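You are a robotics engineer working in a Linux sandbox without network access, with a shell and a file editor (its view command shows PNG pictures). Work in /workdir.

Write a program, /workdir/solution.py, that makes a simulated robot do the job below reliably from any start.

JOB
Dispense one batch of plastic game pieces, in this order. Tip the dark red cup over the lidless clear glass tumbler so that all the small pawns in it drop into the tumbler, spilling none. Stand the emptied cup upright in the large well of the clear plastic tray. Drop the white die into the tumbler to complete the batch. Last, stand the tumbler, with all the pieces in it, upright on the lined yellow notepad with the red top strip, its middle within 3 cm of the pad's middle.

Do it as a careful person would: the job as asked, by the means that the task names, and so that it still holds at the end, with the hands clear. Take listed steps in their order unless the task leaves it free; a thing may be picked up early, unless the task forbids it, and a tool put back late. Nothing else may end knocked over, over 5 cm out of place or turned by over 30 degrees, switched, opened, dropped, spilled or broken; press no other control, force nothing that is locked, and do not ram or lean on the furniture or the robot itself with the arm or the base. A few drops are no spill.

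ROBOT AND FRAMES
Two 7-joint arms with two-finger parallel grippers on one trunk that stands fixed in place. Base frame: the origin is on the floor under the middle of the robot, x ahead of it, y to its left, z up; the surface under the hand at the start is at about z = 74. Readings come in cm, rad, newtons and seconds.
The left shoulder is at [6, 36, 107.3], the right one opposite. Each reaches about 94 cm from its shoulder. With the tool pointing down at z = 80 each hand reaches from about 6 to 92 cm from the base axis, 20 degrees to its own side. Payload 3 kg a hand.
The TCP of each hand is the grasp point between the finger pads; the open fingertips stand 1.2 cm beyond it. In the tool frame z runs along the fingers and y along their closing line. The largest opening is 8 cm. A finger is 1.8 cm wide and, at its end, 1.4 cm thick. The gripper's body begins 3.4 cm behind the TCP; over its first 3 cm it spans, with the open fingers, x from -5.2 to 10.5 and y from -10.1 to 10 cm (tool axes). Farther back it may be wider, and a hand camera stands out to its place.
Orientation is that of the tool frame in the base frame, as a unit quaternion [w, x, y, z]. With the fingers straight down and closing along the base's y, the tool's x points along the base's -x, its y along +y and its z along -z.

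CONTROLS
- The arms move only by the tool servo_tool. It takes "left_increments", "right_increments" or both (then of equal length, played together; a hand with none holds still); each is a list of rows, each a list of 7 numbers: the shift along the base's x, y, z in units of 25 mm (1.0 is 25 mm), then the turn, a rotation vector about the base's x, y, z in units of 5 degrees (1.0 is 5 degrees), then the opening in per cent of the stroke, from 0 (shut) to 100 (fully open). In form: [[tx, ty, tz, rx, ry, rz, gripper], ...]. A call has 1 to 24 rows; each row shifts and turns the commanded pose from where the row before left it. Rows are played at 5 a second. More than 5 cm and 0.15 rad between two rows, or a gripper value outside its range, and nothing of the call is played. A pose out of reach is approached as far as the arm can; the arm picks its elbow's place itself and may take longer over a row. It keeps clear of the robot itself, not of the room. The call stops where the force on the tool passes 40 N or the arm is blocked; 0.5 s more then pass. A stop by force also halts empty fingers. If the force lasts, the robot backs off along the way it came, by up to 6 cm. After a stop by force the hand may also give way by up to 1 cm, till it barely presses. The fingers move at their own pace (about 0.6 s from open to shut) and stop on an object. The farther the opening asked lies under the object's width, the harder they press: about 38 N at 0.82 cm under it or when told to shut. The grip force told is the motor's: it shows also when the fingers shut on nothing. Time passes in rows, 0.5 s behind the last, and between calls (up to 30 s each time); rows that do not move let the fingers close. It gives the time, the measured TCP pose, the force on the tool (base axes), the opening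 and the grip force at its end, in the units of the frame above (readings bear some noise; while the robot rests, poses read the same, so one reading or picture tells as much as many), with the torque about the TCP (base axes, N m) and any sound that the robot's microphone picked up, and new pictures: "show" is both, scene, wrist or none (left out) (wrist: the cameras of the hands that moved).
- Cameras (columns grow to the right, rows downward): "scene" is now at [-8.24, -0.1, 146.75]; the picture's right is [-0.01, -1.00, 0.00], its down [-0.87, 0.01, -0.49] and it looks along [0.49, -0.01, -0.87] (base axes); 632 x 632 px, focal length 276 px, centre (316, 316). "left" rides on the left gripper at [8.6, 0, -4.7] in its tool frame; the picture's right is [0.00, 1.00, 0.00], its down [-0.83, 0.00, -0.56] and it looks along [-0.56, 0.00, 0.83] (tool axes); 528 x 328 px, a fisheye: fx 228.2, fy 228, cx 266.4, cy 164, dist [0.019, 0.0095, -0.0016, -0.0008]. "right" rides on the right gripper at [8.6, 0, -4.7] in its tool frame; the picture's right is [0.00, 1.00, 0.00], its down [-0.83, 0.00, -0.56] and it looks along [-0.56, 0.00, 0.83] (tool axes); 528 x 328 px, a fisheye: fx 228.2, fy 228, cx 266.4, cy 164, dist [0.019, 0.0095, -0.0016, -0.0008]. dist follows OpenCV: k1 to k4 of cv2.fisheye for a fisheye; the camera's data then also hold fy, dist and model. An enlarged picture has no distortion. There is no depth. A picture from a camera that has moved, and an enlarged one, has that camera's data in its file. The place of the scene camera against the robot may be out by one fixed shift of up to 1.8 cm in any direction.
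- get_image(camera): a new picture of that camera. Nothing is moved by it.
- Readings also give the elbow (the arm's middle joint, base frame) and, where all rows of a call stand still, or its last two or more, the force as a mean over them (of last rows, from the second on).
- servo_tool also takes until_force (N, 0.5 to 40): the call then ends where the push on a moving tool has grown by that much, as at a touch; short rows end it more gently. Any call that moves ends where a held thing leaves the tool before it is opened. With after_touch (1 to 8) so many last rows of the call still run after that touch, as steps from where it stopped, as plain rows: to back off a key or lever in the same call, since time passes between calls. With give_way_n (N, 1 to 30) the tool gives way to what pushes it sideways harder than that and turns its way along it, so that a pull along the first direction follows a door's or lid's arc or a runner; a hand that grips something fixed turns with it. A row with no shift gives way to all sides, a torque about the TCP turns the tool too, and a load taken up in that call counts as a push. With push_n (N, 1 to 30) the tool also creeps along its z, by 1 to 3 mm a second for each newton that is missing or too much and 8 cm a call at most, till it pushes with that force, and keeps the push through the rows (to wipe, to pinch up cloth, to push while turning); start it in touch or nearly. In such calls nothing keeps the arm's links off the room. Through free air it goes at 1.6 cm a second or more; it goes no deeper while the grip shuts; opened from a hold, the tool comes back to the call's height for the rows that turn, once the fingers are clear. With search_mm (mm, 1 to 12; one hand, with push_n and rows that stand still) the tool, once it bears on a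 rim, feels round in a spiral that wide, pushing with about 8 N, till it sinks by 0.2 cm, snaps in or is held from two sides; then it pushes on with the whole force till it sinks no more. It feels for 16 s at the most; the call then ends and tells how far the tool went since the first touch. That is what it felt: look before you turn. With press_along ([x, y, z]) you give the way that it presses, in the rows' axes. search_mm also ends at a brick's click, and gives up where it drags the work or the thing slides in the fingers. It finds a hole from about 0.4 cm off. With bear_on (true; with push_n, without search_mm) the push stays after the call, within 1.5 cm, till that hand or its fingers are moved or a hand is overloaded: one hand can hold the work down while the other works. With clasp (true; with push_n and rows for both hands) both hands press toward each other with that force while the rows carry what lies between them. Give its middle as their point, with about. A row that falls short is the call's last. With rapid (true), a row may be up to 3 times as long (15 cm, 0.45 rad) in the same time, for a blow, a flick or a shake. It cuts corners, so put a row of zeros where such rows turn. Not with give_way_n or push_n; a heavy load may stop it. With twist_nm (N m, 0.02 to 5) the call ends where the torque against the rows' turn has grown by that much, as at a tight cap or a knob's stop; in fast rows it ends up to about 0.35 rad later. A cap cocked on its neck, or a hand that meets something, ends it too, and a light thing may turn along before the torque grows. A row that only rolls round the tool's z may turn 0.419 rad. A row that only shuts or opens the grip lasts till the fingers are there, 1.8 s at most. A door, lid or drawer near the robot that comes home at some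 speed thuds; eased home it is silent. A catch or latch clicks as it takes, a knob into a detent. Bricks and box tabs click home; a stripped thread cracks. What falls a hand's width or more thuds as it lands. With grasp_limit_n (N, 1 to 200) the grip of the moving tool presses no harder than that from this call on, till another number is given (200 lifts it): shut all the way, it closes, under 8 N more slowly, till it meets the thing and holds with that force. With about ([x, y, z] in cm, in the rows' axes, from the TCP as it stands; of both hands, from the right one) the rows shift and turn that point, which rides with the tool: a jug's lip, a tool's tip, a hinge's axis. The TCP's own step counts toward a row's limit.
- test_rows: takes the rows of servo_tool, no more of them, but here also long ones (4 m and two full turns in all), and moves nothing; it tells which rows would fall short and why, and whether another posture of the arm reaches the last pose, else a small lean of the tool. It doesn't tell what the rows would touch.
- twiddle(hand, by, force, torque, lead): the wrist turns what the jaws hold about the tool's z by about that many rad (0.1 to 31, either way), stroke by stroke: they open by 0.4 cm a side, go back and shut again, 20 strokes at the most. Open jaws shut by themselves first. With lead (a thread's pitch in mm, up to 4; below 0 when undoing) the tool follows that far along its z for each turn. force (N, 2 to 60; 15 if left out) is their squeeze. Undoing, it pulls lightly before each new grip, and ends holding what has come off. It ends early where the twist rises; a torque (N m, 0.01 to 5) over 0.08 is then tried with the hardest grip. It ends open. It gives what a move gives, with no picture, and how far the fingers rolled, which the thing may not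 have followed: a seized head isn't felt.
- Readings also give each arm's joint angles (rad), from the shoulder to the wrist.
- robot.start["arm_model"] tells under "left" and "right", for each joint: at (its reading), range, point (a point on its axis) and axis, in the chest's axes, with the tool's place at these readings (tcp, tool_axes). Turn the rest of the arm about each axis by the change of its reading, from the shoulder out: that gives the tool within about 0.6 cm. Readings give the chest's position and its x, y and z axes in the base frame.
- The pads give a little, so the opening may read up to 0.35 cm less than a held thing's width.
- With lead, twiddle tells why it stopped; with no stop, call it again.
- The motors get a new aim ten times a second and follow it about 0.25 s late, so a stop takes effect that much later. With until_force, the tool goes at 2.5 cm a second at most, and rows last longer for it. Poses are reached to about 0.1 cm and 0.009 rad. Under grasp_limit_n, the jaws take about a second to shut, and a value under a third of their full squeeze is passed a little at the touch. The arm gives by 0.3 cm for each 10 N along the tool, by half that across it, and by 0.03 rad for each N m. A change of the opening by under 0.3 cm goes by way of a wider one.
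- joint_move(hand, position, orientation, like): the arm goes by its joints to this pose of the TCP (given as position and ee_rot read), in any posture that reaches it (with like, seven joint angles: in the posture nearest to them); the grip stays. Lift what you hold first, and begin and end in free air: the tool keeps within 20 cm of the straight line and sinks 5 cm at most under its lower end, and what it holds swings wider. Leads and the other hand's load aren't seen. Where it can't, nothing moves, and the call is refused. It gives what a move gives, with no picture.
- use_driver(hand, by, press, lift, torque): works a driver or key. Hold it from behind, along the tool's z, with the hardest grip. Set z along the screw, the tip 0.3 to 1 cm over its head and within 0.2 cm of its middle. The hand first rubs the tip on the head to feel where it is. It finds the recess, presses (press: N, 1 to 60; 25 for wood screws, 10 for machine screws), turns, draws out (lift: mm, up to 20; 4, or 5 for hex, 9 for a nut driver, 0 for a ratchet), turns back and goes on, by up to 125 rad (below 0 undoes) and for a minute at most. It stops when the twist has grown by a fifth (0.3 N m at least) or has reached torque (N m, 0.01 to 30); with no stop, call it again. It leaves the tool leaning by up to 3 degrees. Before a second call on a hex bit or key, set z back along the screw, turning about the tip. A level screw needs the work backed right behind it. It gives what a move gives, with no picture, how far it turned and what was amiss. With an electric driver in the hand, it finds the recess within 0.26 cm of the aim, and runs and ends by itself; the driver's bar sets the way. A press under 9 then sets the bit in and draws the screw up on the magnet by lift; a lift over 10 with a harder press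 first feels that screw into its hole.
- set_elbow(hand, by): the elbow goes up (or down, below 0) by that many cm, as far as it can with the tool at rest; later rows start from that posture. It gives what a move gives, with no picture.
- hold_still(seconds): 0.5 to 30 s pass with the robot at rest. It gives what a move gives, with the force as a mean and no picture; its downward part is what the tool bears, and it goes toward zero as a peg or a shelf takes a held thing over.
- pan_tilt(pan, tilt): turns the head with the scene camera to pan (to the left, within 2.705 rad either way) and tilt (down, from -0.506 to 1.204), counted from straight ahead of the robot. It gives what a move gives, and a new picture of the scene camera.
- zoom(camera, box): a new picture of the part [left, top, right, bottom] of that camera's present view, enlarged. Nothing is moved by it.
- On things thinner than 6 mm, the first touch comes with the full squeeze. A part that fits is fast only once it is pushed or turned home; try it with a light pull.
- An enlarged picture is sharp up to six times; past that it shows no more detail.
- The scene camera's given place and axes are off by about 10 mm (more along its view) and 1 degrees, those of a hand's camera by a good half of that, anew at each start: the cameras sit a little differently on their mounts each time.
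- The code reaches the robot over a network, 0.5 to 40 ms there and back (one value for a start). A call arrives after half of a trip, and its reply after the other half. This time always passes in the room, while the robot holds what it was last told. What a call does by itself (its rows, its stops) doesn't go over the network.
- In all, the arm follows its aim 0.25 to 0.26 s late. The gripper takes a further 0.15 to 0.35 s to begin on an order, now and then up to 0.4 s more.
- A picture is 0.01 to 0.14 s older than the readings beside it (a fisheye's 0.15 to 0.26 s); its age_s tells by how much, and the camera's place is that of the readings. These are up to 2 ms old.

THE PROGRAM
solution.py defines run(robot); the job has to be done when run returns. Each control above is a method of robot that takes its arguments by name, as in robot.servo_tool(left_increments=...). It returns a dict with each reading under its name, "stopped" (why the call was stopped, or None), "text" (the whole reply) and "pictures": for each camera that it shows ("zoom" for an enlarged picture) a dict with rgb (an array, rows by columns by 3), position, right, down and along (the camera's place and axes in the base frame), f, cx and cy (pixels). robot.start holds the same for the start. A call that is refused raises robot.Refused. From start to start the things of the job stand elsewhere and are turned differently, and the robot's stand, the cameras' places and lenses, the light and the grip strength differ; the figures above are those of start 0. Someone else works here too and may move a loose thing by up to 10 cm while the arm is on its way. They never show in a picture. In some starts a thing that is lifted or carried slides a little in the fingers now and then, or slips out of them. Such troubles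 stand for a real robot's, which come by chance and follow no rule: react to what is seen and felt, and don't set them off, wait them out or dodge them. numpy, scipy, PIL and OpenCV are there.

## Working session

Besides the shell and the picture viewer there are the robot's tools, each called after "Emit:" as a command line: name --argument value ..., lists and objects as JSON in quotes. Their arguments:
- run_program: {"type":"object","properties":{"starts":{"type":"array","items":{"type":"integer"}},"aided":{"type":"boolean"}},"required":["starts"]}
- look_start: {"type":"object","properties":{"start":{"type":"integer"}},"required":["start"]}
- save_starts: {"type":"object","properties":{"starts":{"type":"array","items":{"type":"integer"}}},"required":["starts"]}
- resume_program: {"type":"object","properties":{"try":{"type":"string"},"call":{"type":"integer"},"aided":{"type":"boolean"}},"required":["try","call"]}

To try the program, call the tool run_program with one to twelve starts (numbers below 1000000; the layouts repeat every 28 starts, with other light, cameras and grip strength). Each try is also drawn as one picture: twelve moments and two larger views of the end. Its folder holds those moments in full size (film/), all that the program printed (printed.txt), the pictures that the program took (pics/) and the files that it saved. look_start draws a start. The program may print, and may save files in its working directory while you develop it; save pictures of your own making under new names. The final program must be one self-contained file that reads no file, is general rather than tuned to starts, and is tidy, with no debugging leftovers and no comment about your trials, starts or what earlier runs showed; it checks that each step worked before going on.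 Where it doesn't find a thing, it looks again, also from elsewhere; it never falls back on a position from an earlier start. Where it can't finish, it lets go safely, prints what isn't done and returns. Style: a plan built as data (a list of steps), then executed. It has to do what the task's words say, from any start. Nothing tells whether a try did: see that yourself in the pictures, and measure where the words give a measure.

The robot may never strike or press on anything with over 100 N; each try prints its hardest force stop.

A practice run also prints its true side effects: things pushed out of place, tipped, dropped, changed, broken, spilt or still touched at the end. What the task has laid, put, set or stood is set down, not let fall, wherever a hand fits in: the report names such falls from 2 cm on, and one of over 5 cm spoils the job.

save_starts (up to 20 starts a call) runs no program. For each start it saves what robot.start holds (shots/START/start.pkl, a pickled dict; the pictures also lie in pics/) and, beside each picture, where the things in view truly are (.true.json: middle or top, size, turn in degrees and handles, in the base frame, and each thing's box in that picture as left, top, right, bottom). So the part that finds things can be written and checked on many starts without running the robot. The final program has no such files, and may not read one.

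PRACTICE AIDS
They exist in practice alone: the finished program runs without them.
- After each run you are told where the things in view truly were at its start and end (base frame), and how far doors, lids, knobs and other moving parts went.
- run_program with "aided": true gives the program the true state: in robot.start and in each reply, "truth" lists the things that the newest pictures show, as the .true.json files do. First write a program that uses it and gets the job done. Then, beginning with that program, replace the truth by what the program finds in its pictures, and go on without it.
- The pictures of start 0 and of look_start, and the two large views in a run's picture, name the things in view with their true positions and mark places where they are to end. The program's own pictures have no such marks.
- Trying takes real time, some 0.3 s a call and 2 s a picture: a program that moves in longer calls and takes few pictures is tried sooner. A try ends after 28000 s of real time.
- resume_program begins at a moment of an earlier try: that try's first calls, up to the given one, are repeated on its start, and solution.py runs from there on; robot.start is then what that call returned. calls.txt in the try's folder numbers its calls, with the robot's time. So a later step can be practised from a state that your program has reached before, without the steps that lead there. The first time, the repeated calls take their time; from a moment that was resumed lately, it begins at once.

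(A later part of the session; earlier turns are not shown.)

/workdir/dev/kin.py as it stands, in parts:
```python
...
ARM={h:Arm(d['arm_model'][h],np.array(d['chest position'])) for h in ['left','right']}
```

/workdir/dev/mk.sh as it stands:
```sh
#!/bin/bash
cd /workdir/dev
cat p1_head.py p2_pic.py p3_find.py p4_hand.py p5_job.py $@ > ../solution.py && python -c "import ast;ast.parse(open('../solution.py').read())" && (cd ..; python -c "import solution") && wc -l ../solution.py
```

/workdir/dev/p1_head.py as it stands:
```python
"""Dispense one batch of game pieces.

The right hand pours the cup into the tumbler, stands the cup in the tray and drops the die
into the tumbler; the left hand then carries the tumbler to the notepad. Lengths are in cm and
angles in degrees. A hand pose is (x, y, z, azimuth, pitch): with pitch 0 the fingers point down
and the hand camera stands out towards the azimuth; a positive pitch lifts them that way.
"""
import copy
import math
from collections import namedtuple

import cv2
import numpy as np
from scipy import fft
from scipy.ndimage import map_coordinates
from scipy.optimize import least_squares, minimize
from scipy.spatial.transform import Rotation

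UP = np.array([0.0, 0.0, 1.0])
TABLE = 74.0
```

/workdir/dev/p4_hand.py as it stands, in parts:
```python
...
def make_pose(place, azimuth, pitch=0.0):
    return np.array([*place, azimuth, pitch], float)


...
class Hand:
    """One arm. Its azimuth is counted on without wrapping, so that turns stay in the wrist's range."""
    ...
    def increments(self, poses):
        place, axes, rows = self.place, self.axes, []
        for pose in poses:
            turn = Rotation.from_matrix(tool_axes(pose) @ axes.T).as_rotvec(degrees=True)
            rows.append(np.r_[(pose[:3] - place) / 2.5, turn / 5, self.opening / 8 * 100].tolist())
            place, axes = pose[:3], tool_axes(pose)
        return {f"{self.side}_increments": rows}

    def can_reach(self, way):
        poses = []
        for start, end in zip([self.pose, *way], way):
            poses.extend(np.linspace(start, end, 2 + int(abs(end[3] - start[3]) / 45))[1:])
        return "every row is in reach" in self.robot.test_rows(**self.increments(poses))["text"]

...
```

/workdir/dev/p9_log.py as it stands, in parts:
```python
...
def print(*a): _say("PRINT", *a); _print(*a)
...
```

Emit:
run_program --starts '[100,101,102,103,104,105,106,107,108,109]'

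```text
start 100: the program ran to its end; ended at 242 s after 168 calls; force stops 0; side effects: none; picture: runs/010_start100/film.png
truly, at the start (base frame, cm): dice cup middle [47.0, -12.0, 77.8], turned -90.0 degrees; tumbler middle [50.1, 1.4, 78.6], turned 63.0 degrees; green pawn middle [45.9, -11.7, 74.9], turned -18.0 degrees; yellow pawn middle [47.1, -11.0, 74.9], turned -95.0 degrees; red pawn middle [48.1, -11.8, 74.9], turned 1.0 degrees; large tray well top [79.0, 1.9, 74.3], turned -85.0 degrees; die middle [38.6, -0.1, 74.6], turned -42.0 degrees; notepad middle [43.0, 21.0, 74.4], turned -5.0 degrees; jar lid middle [91.0, 23.0, 84.4], turned -90.0 degrees
truly, at the end (base frame, cm): dice cup middle [79.1, 1.9, 78.2], turned 131.0 degrees; tumbler middle [43.2, 21.3, 79.4], turned 63.0 degrees; green pawn middle [41.3, 21.3, 76.5], turned 166.0 degrees; yellow pawn middle [44.0, 19.3, 76.5], turned -65.0 degrees; red pawn middle [44.1, 22.9, 76.5], turned -30.0 degrees; large tray well top [79.0, 1.9, 74.3], turned -85.0 degrees; die middle [43.6, 20.8, 76.6], turned -26.0 degrees; notepad middle [43.0, 21.0, 74.4], turned -5.0 degrees; sponge middle [67.0, 50.0, 75.6]
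truly, parts that move: game box lid turns from 0 (shut) to 150 (open) degrees: -0 at the start, -0 to -0 on the way, -0 at the end; dial turns from 0 (shut) to 355 (open) degrees: 0 at the start, 0 to 0 on the way, 0 at the end
The batch is dispensed.

start 101: the program ran to its end; ended at 253 s after 167 calls; force stops 0; side effects: none; picture: runs/010_start101/film.png
truly, at the start (base frame, cm): dice cup middle [42.0, -7.0, 77.8], turned -90.0 degrees; tumbler middle [32.0, -5.0, 78.6], turned 143.0 degrees; green pawn middle [40.9, -6.7, 74.9], turned -18.0 degrees; red pawn middle [43.1, -6.8, 74.9], turned 1.0 degrees; large tray well top [74.0, 6.9, 74.3], turned -85.0 degrees; die middle [32.0, -14.4, 74.6], turned 5.0 degrees; notepad middle [47.1, 8.4, 74.4], turned -7.0 degrees
truly, at the end (base frame, cm): dice cup middle [74.0, 7.1, 78.2], turned 128.0 degrees; tumbler middle [47.5, 8.8, 79.4], turned 143.0 degrees; green pawn middle [46.1, 9.0, 76.5], turned -145.0 degrees; yellow pawn middle [45.3, 8.0, 76.5], turned -168.0 degrees; red pawn middle [47.6, 6.5, 76.5], turned 104.0 degrees; large tray well top [74.0, 6.9, 74.3], turned -85.0 degrees; die middle [49.6, 8.0, 76.6], turned 42.0 degrees; notepad middle [47.1, 8.4, 74.4], turned -7.0 degrees; sponge middle [62.0, 55.0, 75.6]
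truly, parts that move: game box lid turns from 0 (shut) to 150 (open) degrees: -0 at the start, -0 to -0 on the way, -0 at the end; dial turns from 0 (shut) to 355 (open) degrees: 0 at the start, 0 to 0 on the way, 0 at the end
The batch is dispensed.

start 102: the program ran to its end; ended at 248 s after 176 calls; force stops 0; side effects: none; picture: runs/010_start102/film.png
truly, at the start (base frame, cm): dice cup middle [47.0, -17.0, 77.8], turned -90.0 degrees; tumbler middle [52.6, -4.3, 78.6], turned -135.0 degrees; green pawn middle [45.9, -16.7, 74.9], turned -18.0 degrees; yellow pawn middle [47.1, -16.0, 74.9], turned -95.0 degrees; red pawn middle [48.1, -16.8, 74.9], turned 1.0 degrees; large tray well top [79.0, -3.1, 74.3], turned -85.0 degrees; die middle [47.3, -44.7, 74.6], turned 91.0 degrees; notepad middle [48.8, 11.6, 74.4], turned 51.0 degrees; game box lid middle [74.9, -28.4, 77.7], turned to -0.0 degrees (shut 0.0, open 150.0); game box middle [75.5, -28.5, 75.8], turned -97.0 degrees
truly, at the end (base frame, cm): dice cup middle [79.1, -3.0, 78.2], turned 134.0 degrees; tumbler middle [49.0, 11.8, 79.4], turned -131.0 degrees; green pawn middle [47.0, 11.2, 77.3], turned -124.0 degrees; yellow pawn middle [50.2, 13.8, 76.5], turned -98.0 degrees; red pawn middle [50.5, 12.4, 76.5], turned -80.0 degrees; large tray well top [79.0, -3.1, 74.3], turned -85.0 degrees; die middle [48.7, 12.0, 76.6], turned -56.0 degrees; notepad middle [48.8, 11.6, 74.4], turned 51.0 degrees; sponge middle [67.0, 45.0, 75.6]
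truly, parts that move: game box lid turns from 0 (shut) to 150 (open) degrees: -0 at the start, -0 to -0 on the way, -0 at the end; dial turns from 0 (shut) to 355 (open) degrees: 0 at the start, 0 to 0 on the way, 0 at the end
The batch is dispensed.

start 103: the program ran to its end; ended at 259 s after 179 calls; force stops 0; side effects: none; picture: runs/010_start103/film.png
truly, at the start (base frame, cm): dice cup middle [42.0, -12.0, 77.8], turned -90.0 degrees; tumbler middle [45.3, 13.5, 78.6], turned -44.0 degrees; green pawn middle [40.9, -11.7, 74.9], turned -18.0 degrees; yellow pawn middle [42.1, -11.0, 74.9], turned -95.0 degrees; red pawn middle [43.1, -11.8, 74.9], turned 1.0 degrees; large tray well top [74.0, 1.9, 74.3], turned -85.0 degrees; die middle [34.8, -37.4, 74.6], turned -107.0 degrees; notepad middle [45.0, 45.0, 74.4], turned -65.0 degrees; sponge middle [62.0, 50.0, 75.6]; jar lid middle [86.0, 23.0, 84.4], turned -90.0 degrees
truly, at the end (base frame, cm): dice cup middle [74.0, 2.2, 78.2], turned 129.0 degrees; tumbler middle [45.0, 45.5, 79.4], turned -43.0 degrees; green pawn middle [46.0, 46.1, 77.3], turned 140.0 degrees; yellow pawn middle [43.6, 45.7, 76.5], turned 119.0 degrees; red pawn middle [44.1, 47.4, 76.5], turned 111.0 degrees; large tray well top [74.0, 1.9, 74.3], turned -85.0 degrees; die middle [44.7, 45.0, 76.6], turned 110.0 degrees; notepad middle [45.0, 45.0, 74.4], turned -65.0 degrees; sponge middle [62.0, 50.0, 75.6]
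truly, parts that move: game box lid turns from 0 (shut) to 150 (open) degrees: -0 at the start, -0 to -0 on the way, -0 at the end; dial turns from 0 (shut) to 355 (open) degrees: 0 at the start, 0 to 0 on the way, 0 at the end
The batch is dispensed.

start 104: the program ran to its end; ended at 248 s after 169 calls; force stops 0; side effects: none; picture: runs/010_start104/film.png
truly, at the start (base frame, cm): dice cup middle [47.0, -17.0, 77.8], turned -90.0 degrees; tumbler middle [50.2, 0.4, 78.6], turned -109.0 degrees; green pawn middle [45.9, -16.7, 74.9], turned -18.0 degrees; yellow pawn middle [47.1, -16.0, 74.9], turned -95.0 degrees; red pawn middle [48.1, -16.8, 74.9], turned 1.0 degrees; large tray well top [79.0, -3.1, 74.3], turned -85.0 degrees; die middle [54.3, -33.6, 74.6], turned 173.0 degrees; notepad middle [46.1, 38.6, 74.4], turned -179.0 degrees
truly, at the end (base frame, cm): dice cup middle [79.1, -3.0, 78.2], turned 135.0 degrees; tumbler middle [46.3, 38.9, 79.4], turned -108.0 degrees; green pawn middle [48.3, 40.2, 76.5], turned 48.0 degrees; yellow pawn middle [45.2, 40.9, 76.5], turned 88.0 degrees; red pawn middle [44.7, 39.7, 76.5], turned 99.0 degrees; large tray well top [79.0, -3.1, 74.3], turned -85.0 degrees; die middle [44.5, 38.4, 76.6], turned 36.0 degrees; notepad middle [46.1, 38.6, 74.4], turned -179.0 degrees; sponge middle [67.0, 45.0, 75.6]
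truly, parts that move: game box lid turns from 0 (shut) to 150 (open) degrees: -0 at the start, -0 to -0 on the way, -0 at the end; dial turns from 0 (shut) to 355 (open) degrees: 0 at the start, 0 to 0 on the way, 0 at the end
The batch is dispensed.

start 105: the program ran to its end; ended at 247 s after 170 calls; force stops 0; side effects: none; picture: runs/010_start105/film.png
truly, at the start (base frame, cm): dice cup middle [47.0, -12.0, 77.8], turned -90.0 degrees; tumbler middle [53.1, 0.4, 78.6], turned 165.0 degrees; green pawn middle [45.9, -11.7, 74.9], turned -18.0 degrees; yellow pawn middle [47.1, -11.0, 74.9], turned -95.0 degrees; red pawn middle [48.1, -11.8, 74.9], turned 1.0 degrees; large tray well top [79.0, 1.9, 74.3], turned -85.0 degrees; die middle [42.1, -4.6, 74.6], turned 109.0 degrees; notepad middle [48.6, 28.7, 74.4], turned -161.0 degrees
truly, at the end (base frame, cm): dice cup middle [79.1, 2.0, 78.2], turned 132.0 degrees; tumbler middle [48.7, 28.9, 79.4], turned 166.0 degrees; green pawn middle [48.2, 30.6, 76.5], turned -23.0 degrees; yellow pawn middle [49.3, 27.2, 76.5], turned -169.0 degrees; red pawn middle [47.3, 29.1, 76.5], turned -48.0 degrees; large tray well top [79.0, 1.9, 74.3], turned -85.0 degrees; die middle [50.4, 27.4, 76.6], turned 35.0 degrees; notepad middle [48.6, 28.7, 74.4], turned -161.0 degrees; sponge middle [67.0, 50.0, 75.6]
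truly, parts that move: game box lid turns from 0 (shut) to 150 (open) degrees: -0 at the start, -0 to -0 on the way, -0 at the end; dial turns from 0 (shut) to 355 (open) degrees: 0 at the start, 0 to 0 on the way, 0 at the end
The batch is dispensed.

start 106: the program ran to its end; ended at 251 s after 170 calls; force stops 0; side effects: none; picture: runs/010_start106/film.png
truly, at the start (base frame, cm): dice cup middle [47.0, -12.0, 77.8], turned -90.0 degrees; tumbler middle [49.0, 19.0, 78.6], turned 74.0 degrees; green pawn middle [45.9, -11.7, 74.9], turned -18.0 degrees; yellow pawn middle [47.1, -11.0, 74.9], turned -95.0 degrees; red pawn middle [48.1, -11.8, 74.9], turned 1.0 degrees; large tray well top [79.0, 1.9, 74.3], turned -85.0 degrees; die middle [34.3, -2.3, 74.6], turned -157.0 degrees; notepad middle [48.1, 34.9, 74.4], turned -114.0 degrees; game box lid middle [74.9, -23.4, 77.7], turned to -0.0 degrees (shut 0.0, open 150.0); game box middle [75.5, -23.5, 75.8], turned -97.0 degrees
truly, at the end (base frame, cm): dice cup middle [78.9, 2.0, 78.2], turned 132.0 degrees; tumbler middle [48.1, 35.2, 79.4], turned 74.0 degrees; green pawn middle [46.4, 33.6, 76.5], turned -125.0 degrees; yellow pawn middle [49.6, 33.9, 76.5], turned 77.0 degrees; red pawn middle [46.4, 35.7, 76.5], turned -46.0 degrees; large tray well top [79.0, 1.9, 74.3], turned -85.0 degrees; die middle [48.0, 35.1, 76.6], turned -118.0 degrees; notepad middle [48.1, 34.9, 74.4], turned -114.0 degrees; sponge middle [67.0, 50.0, 75.6]
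truly, parts that move: game box lid turns from 0 (shut) to 150 (open) degrees: -0 at the start, -0 to -0 on the way, -0 at the end; dial turns from 0 (shut) to 355 (open) degrees: 0 at the start, 0 to 0 on the way, 0 at the end
The batch is dispensed.

start 107: the program ran to its end; ended at 248 s after 172 calls; force stops 0; side effects: none; picture: runs/010_start107/film.png
truly, at the start (base frame, cm): dice cup middle [37.0, -17.0, 77.8], turned -90.0 degrees; tumbler middle [42.6, 8.5, 78.6], turned 1.0 degrees; green pawn middle [35.9, -16.7, 74.9], turned -18.0 degrees; yellow pawn middle [37.1, -16.0, 74.9], turned -95.0 degrees; red pawn middle [38.1, -16.8, 74.9], turned 1.0 degrees; large tray well top [69.0, -3.1, 74.3], turned -85.0 degrees; die middle [26.3, -15.2, 74.6], turned -1.0 degrees; notepad middle [30.5, 14.2, 74.4], turned -171.0 degrees; jar lid middle [81.0, 18.0, 84.4], turned -90.0 degrees; game box lid middle [64.9, -28.4, 77.7], turned to -0.0 degrees (shut 0.0, open 150.0); game box middle [65.5, -28.5, 75.8], turned -97.0 degrees; token jar middle [81.0, 18.0, 79.4], turned -90.0 degrees
truly, at the end (base frame, cm): dice cup middle [69.0, -2.9, 78.2], turned 131.0 degrees; tumbler middle [30.6, 14.5, 79.4], turned 1.0 degrees; green pawn middle [31.5, 12.4, 76.5], turned -95.0 degrees; yellow pawn middle [30.3, 15.1, 76.5], turned 103.0 degrees; red pawn middle [28.2, 13.9, 76.5], turned 169.0 degrees; large tray well top [69.0, -3.1, 74.3], turned -85.0 degrees; die middle [29.4, 13.7, 76.6], turned -66.0 degrees; notepad middle [30.5, 14.2, 74.4], turned -171.0 degrees; sponge middle [57.0, 45.0, 75.6]; game box lid middle [64.9, -28.4, 77.7], turned to -0.0 degrees (shut 0.0, open 150.0)
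truly, parts that move: game box lid turns from 0 (shut) to 150 (open) degrees: -0 at the start, -0 to -0 on the way, -0 at the end; dial turns from 0 (shut) to 355 (open) degrees: 0 at the start, 0 to 0 on the way, 0 at the end
The batch is dispensed.

start 108: the program ran to its end; ended at 414 s after 263 calls; force stops 0; side effects: none; picture: runs/010_start108/film.png
truly, at the start (base frame, cm): dice cup middle [37.0, -12.0, 77.8], turned -90.0 degrees; tumbler middle [31.3, 2.9, 78.6], turned -32.0 degrees; green pawn middle [35.9, -11.7, 74.9], turned -18.0 degrees; yellow pawn middle [37.1, -11.0, 74.9], turned -95.0 degrees; red pawn middle [38.1, -11.8, 74.9], turned 1.0 degrees; large tray well top [69.0, 1.9, 74.3], turned -85.0 degrees; die middle [35.2, -20.5, 74.6], turned -70.0 degrees; notepad middle [28.5, 31.0, 74.4], turned 9.0 degrees; jar lid middle [81.0, 23.0, 84.4], turned -90.0 degrees; token jar middle [81.0, 23.0, 79.4], turned -90.0 degrees; game box lid middle [64.9, -23.4, 77.7], turned to -0.0 degrees (shut 0.0, open 150.0); clear game tray middle [64.0, 1.5, 75.3], turned -85.0 degrees; sponge middle [57.0, 50.0, 75.6]
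truly, at the end (base frame, cm): dice cup middle [68.9, 1.9, 78.2], turned 128.0 degrees; tumbler middle [32.4, 3.8, 78.6], turned -33.0 degrees; green pawn middle [33.4, 1.8, 75.7], turned 45.0 degrees; yellow pawn middle [31.1, 5.3, 75.7], turned 96.0 degrees; red pawn middle [31.7, 2.8, 75.7], turned 138.0 degrees; large tray well top [69.0, 1.9, 74.3], turned -85.0 degrees; die middle [31.2, 4.2, 75.8], turned 137.0 degrees; notepad middle [28.5, 31.0, 74.4], turned 9.0 degrees; sponge middle [57.0, 50.0, 75.6]; game box lid middle [64.9, -23.4, 77.7], turned to -0.0 degrees (shut 0.0, open 150.0); jar lid middle [81.0, 23.0, 84.4], turned -90.0 degrees
truly, parts that move: game box lid turns from 0 (shut) to 150 (open) degrees: -0 at the start, -0 to -0 on the way, -0 at the end; dial turns from 0 (shut) to 355 (open) degrees: 0 at the start, 0 to 0 on the way, 0 at the end
Setback while trying to stand the tumbler on the notepad: the left arm did not get where it was sent.
Setback while trying to stand the tumbler on the notepad: the left arm did not get where it was sent.
Setback while trying to stand the tumbler on the notepad: the left arm did not get where it was sent.
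Setback while trying to stand the tumbler on the notepad: the left arm did not get where it was sent.
Setback while trying to stand the tumbler on the notepad: the left arm did not get where it was sent.
Not done: stand the tumbler on the notepad.

start 109: the program ran to its end; ended at 254 s after 171 calls; force stops 0; side effects: none; picture: runs/010_start109/film.png
truly, at the start (base frame, cm): dice cup middle [42.0, -17.0, 77.8], turned -90.0 degrees; tumbler middle [38.2, 2.9, 78.6], turned -143.0 degrees; green pawn middle [40.9, -16.7, 74.9], turned -18.0 degrees; yellow pawn middle [42.1, -16.0, 74.9], turned -95.0 degrees; large tray well top [74.0, -3.1, 74.3], turned -85.0 degrees; die middle [31.1, -47.8, 74.6], turned -32.0 degrees; notepad middle [45.4, 39.6, 74.4], turned -55.0 degrees; jar lid middle [86.0, 18.0, 84.4], turned -90.0 degrees; game box lid middle [69.9, -28.4, 77.7], turned to -0.0 degrees (shut 0.0, open 150.0); token jar middle [86.0, 18.0, 79.4], turned -90.0 degrees; game box middle [70.5, -28.5, 75.8], turned -97.0 degrees; clear game tray middle [69.0, -3.5, 75.3], turned -85.0 degrees
truly, at the end (base frame, cm): dice cup middle [74.0, -2.9, 78.2], turned 134.0 degrees; tumbler middle [45.7, 40.1, 79.4], turned -143.0 degrees; green pawn middle [45.9, 39.9, 77.0], turned -76.0 degrees; yellow pawn middle [45.3, 38.1, 76.5], turned 53.0 degrees; red pawn middle [45.0, 40.2, 76.5], turned -149.0 degrees; large tray well top [74.0, -3.1, 74.3], turned -85.0 degrees; die middle [45.8, 41.0, 76.6], turned -62.0 degrees; notepad middle [45.4, 39.6, 74.4], turned -55.0 degrees; sponge middle [62.0, 45.0, 75.6]; game box lid middle [69.9, -28.4, 77.7], turned to -0.0 degrees (shut 0.0, open 150.0)
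truly, parts that move: game box lid turns from 0 (shut) to 150 (open) degrees: -0 at the start, -0 to -0 on the way, -0 at the end; dial turns from 0 (shut) to 355 (open) degrees: 0 at the start, 0 to 0 on the way, 0 at the end
The batch is dispensed.
```

```bash
cd /workdir; grep -n "" runs/010_start108/out.txt | sed -n '58,84p' | cut -c1-230; echo; grep -h "noreach" runs/010_*/out.txt | cut -c1-160 | head; cat dev/kin.py dev/reach.py
```

```text
58: 195.5 set_opening 2.2 ->  [ 31.12   3.03  82.2  247.23   0.  ] 2.24
59: 198.8 face right [30.26  3.56] [0.82]
60: 204.6 travel ->  [ 55. -44. 116. 265. -20.] 2.24
61: 205.6 find notepad left 1 zoom [28.41 31.07] 99 [0.62 0.98 0.77] 
62: 206.7 find tumbler left 1 zoom [31.22  2.79] 0 [0.52 0.46 0.26] 
63: 208.9 set_opening 3.6 ->  [ 55.  42. 116.  95. -20.] 3.6
64: 213.1 travel ->  [ 33.53   5.67  87.8  141.31   0.  ] 3.6
65: 214.1 find tumbler left 1 fish [31.33  2.83] 0 [0.55 0.13 0.2 ] 
66: 218.7 find tumbler left 1 fish [31.35  2.82] 0 [0.13 0.19 0.2 ] 
67: 223.6 set_opening 0.0 ->  [ 33.53   5.67  80.8  141.31   0.  ] 0.47
68: 225.1 set_opening 0.0 ->  [ 33.53   5.67  80.8  141.31   0.  ] 0.45
69: 225.1 take tumbler 0.15 1.5 ->  [ 33.53   5.67  80.8  141.31   0.  ] 0.45
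70: 230.4 PRINT Setback while trying to stand the tumbler on the notepad: the left arm did not get where it was sent.
71: 233.9 travel 83.8 ->  [ 33.53   5.67  83.8  141.31   0.  ] 0.42
72: 237.5    STOP stopped in row 7 (left hand): the force on the tool changed by as much as was asked; the commanded p ([33.54, 5.71, 81.07], 0.42, [0.7, -0.5, -1.6])
73: 237.5 set_down ->  [ 33.54   5.71  81.07 141.35   0.15] 0.42
74: 239.4 set_opening 3.6 ->  [ 33.54   5.71  81.07 141.35   0.15] 3.6
75: 245.5 travel ->  [ 55.  42. 116.  95. -20.] 3.6
76: 247.6 travel ->  [ 55. -44. 116. 265. -20.] 2.24
77: 248.6 find notepad left 1 zoom [28.38 31.07] 99 [0.62 0.97 0.77] 
78: 249.7 find tumbler left 1 zoom [31.38  2.97] 0 [0.52 0.49 0.33] 
79: 251.4 set_opening 3.6 ->  [ 55.  42. 116.  95. -20.] 3.6
80: 255.5 travel ->  [ 33.68   5.87  87.8  141.52   0.  ] 3.6
81: 256.6 find tumbler left 1 fish [31.5  3. ] 0 [0.53 0.31 0.33] 
82: 261.2 find tumbler left 1 fish [31.53  2.94] 0 [0.12 0.33 0.3 ] 
83: 266.0 set_opening 0.0 ->  [ 33.68   5.87  80.8  141.52   0.  ] 0.42
84: 267.5 set_opening 0.0 ->  [ 33.68   5.87  80.8  141.52   0.  ] 0.42

import numpy as np, pickle
from scipy.spatial.transform import Rotation as Rot
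def rotv(v):
    a=np.linalg.norm(v)
    if a<1e-12: return np.eye(3)
    x,y,z=v/a; K=np.array([[0,-z,y],[z,0,-x],[-y,x,0]])
    return np.eye(3)+np.sin(a)*K+(1-np.cos(a))*K@K
class Arm:
    def __init__(s,m,chest):
        s.at=np.array(m['at']); s.rng=np.array(m['range']); s.pt=np.array(m['point'])+chest
        s.ax=np.array(m['axis']); s.ax/=np.linalg.norm(s.ax,axis=1)[:,None]
        s.tcp=np.array(m['tcp'])+chest; s.R=np.array(m['tool_axes']).T
    def fk(s,q):
        R=np.eye(3);t=np.zeros(3);P=[];A=[]
        for i in range(7):
            P.append(R@s.pt[i]+t);A.append(R@s.ax[i])
            Ri=rotv(s.ax[i]*(q[i]-s.at[i]))
            t=t+R@(s.pt[i]-Ri@s.pt[i]);R=R@Ri
        return R@s.tcp+t,R@s.R,np.array(P),np.array(A)
    def ik(s,p,R,q,n=60,rest=None,k=0.0):
        q=q.copy()
        for _ in range(n):
            pp,RR,P,A=s.fk(q)
            e=np.r_[(p-pp)/30,Rot.from_matrix(R@RR.T).as_rotvec()]
            J=np.vstack([np.cross(A,pp-P).T/30,A.T])
            Ji=J.T@np.linalg.inv(J@J.T+1e-3*np.eye(6))
            dq=Ji@e
            if rest is not None: dq+=k*(np.eye(7)-Ji@J)@(rest-q)
            m=np.abs(dq).max()
            if m>0.3:dq*=0.3/m
            q=np.clip(q+dq,s.rng[:,0],s.rng[:,1])
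            if np.linalg.norm(e)<1e-3 and m<1e-3:break
        return q,np.linalg.norm(e)
def tool(az,phi):
    az,phi=np.radians([az,phi])
    h=np.array([np.cos(az),np.sin(az),0]);u=np.array([0,0,1.])
    z=np.sin(phi)*h-np.cos(phi)*u;x=np.cos(phi)*h+np.sin(phi)*u
    return np.column_stack([x,np.cross(z,x),z])
d=pickle.load(open('/workdir/shots/0/start.pkl','rb'))
ARM={h:Arm(d['arm_model'][h],np.array(d['chest position'])) for h in ['left','right']}
from kin import *
a=ARM['right']; rng=np.random.default_rng(0)
def best(p,R):
    out=[]
    for i in range(14):
        q0=a.at.copy(); q0[4]=rng.uniform(-2.5,2.5); q0[6]=rng.uniform(-3.4,1.9); q0[2]=rng.uniform(-1,1);q0[0]=rng.uniform(-1,1)
        q,e=a.ik(np.array(p,float),R,q0,n=40)
        if e<5e-3:
            m=np.minimum(q-a.rng[:,0],a.rng[:,1]-q).min()
            P=a.fk(q)[2]
            if P[3,2]>120: out.append((m,q,P))
    if not out: return None
    return max(out,key=lambda o:o[0])
np.set_printoptions(precision=2,suppress=True,linewidth=200)
for name,p,phi in [('cup',(37,-17,80.3),65),('cup',(47,-7,80.3),65),('tray',(84,-8,80.6),65),('tray',(69,7,80.6),65),('pour',(49,19,87),-65),('pour',(29,2,87),-65),('pour',(37,-10,87),-65)]:
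    print(name,p)
    for az in range(-180,180,30):
        b=best(p,tool(az,phi))
        if b: print('  ',az,'%.2f'%b[0],b[1],'elbow',b[2][3].round(),'wrist',b[2][4].round())
```

```bash
cd /workdir; awk '$2>218 && $2<234' runs/010_start108/calls.txt; cd dev; cat > x1.py <<'E'


def run(robot):
    np.set_printoptions(precision=2, suppress=True, linewidth=200)
    h = Hand(robot, "left"); h.opening = 0
    out = open("out.txt", "w")
    print(h.pose, robot.start["left_joint angles"], file=out)
    for x, y in [(30.7, 33.9), (28, 33.9), (26, 36), (28, 25)]:
        for z in (81.6, 83.8, 87.8):
            row = []
            for az in (60, 90, 120, 141, 180, 210, 240, 270):
                row.append(int(h.can_reach([make_pose((x, y, z), az)])))
            print(x, y, z, row, file=out)
    goal = make_pose((30.7, 33.9, 83.8), h.pose[3])
    print(robot.test_rows(**h.increments([goal]))["text"], file=out)
    poses = np.linspace(h.pose, goal, 17)[1:]
    print(robot.test_rows(**h.increments(poses))["text"], file=out)
    print(robot.servo_tool(**h.increments(poses))["text"], file=out)
    print(robot.hold_still(seconds=1)["text"], file=out)
    print(robot.start.get("arm_model", {}).get("left", {}).get("range"), file=out)
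    out.close()
E
./mk.sh x1.py; python -c "
from kin import *
print(ARM['left'].rng)"
```

```text
147 218.7 s hold_still
148 218.7 s get_image
149 223.6 s servo_tool
150 225.1 s servo_tool
151 226.6 s servo_tool
152 230.4 s servo_tool
153 233.9 s servo_tool
1127 ../solution.py
[[-2.86234  2.86234]
 [-1.72788  1.72788]
 [-2.86234  2.86234]
 [ 0.10472  3.03687]
 [-2.86234  2.86234]
 [-0.57596  3.12414]
 [-3.64774  2.07694]]
```

Emit:
resume_program --try "runs/010_start108" --call 151

```text
start 108: the program ran to its end; ended at 233 s after 100 calls; force stops 0; side effects: glass is still touched; picture: runs/011_start108/film.png
truly, at the start (base frame, cm): dice cup middle [37.0, -12.0, 77.8], turned -90.0 degrees; tumbler middle [31.3, 2.9, 78.6], turned -32.0 degrees; green pawn middle [35.9, -11.7, 74.9], turned -18.0 degrees; yellow pawn middle [37.1, -11.0, 74.9], turned -95.0 degrees; red pawn middle [38.1, -11.8, 74.9], turned 1.0 degrees; large tray well top [69.0, 1.9, 74.3], turned -85.0 degrees; die middle [35.2, -20.5, 74.6], turned -70.0 degrees; notepad middle [28.5, 31.0, 74.4], turned 9.0 degrees; jar lid middle [81.0, 23.0, 84.4], turned -90.0 degrees; token jar middle [81.0, 23.0, 79.4], turned -90.0 degrees; game box lid middle [64.9, -23.4, 77.7], turned to -0.0 degrees (shut 0.0, open 150.0); clear game tray middle [64.0, 1.5, 75.3], turned -85.0 degrees; sponge middle [57.0, 50.0, 75.6]
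truly, at the end (base frame, cm): dice cup middle [68.9, 1.9, 78.2], turned 128.0 degrees; tumbler middle [29.0, 28.5, 81.4], turned -33.0 degrees; large tray well top [69.0, 1.9, 74.3], turned -85.0 degrees; notepad middle [28.5, 31.0, 74.4], turned 9.0 degrees; sponge middle [57.0, 50.0, 75.6]; game box lid middle [64.9, -23.4, 77.7], turned to -0.0 degrees (shut 0.0, open 150.0)
truly, parts that move: game box lid turns from 0 (shut) to 150 (open) degrees: -0 at the start, -0 to -0 on the way, -0 at the end; dial turns from 0 (shut) to 355 (open) degrees: 0 at the start, 0 to 0 on the way, 0 at the end
```

```bash
cd /workdir; d=$(ls -td runs/*/ | head -1); echo $d; grep -v "^right\|^chest\|^head" $d/out.txt | cut -c1-400
```

```text
runs/011_start108/
[ 33.52   5.75  82.78 141.46   0.05] [0.192, 0.169, 0.581, 2.681, -0.328, 0.339, 0.403]
30.7 33.9 81.6 [1, 1, 1, 1, 1, 1, 1, 1]
30.7 33.9 83.8 [0, 0, 0, 0, 0, 0, 0, 0]
30.7 33.9 87.8 [0, 0, 0, 0, 0, 0, 0, 0]
28 33.9 81.6 [0, 0, 0, 0, 0, 0, 0, 0]
28 33.9 83.8 [0, 0, 0, 0, 0, 0, 0, 0]
28 33.9 87.8 [0, 0, 0, 0, 0, 0, 0, 0]
26 36 81.6 [0, 0, 0, 0, 0, 0, 0, 0]
26 36 83.8 [0, 0, 0, 0, 0, 0, 0, 0]
26 36 87.8 [0, 0, 0, 0, 0, 0, 0, 0]
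28 25 81.6 [1, 0, 0, 0, 0, 0, 0, 0]
28 25 83.8 [0, 0, 0, 0, 0, 0, 0, 0]
28 25 87.8 [0, 0, 0, 0, 0, 0, 0, 0]
left hand would fall short: row 1 (row 1: joint 4 at its end (1 is at the shoulder); short by 3.0 cm and 0.0 rad; another posture of the arm reaches the last pose)
left hand would fall short: row 15, 16 (row 15: joint 4 at its end (1 is at the shoulder); short by 1.3 cm and 0.0 rad; another posture of the arm reaches the last pose)
time_s: 231.6
left_position: [31.1, 31.27, 83.66]
left_ee_rot: [-0.002, 0.331, 0.944, -0.003]
left_force: [0.5, 0.7, -3.1]
left_moment: [0.09, -0.01, 0.0]
left_width: 0.42
left_grip_force: 22.8
left_joint angles: [-0.829, -1.112, 1.592, 3.032, 1.538, 1.119, -1.381]
left_elbow: [-6.9, 9.48, 121.23]
left hand out of reach, approached as far as the arm can: row 15 (row 15: joint 4 at its end (1 is at the shoulder); short by 0.9 cm and 0.0 rad)
left joints allow a turn about the tool's z of: [2.269, -3.316]
time_s: 233.1
left_position: [31.1, 31.3, 83.67]
left_ee_rot: [-0.002, 0.33, 0.944, -0.002]
left_force: [-0.5, -0.2, -3.0]
left_mean force: [-0.01, 0.06, -2.68]
left_moment: [0.07, -0.05, 0.03]
left_width: 0.42
left_grip_force: 22.7
left_joint angles: [-0.829, -1.11, 1.59, 3.032, 1.536, 1.117, -1.381]
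left_elbow: [-6.96, 9.5, 121.31]
[[-2.86234, 2.86234], [-1.72788, 1.72788], [-2.86234, 2.86234], [0.10472, 3.03687], [-2.86234, 2.86234], [-0.57596, 3.12414], [-3.64774, 2.07694]]
```

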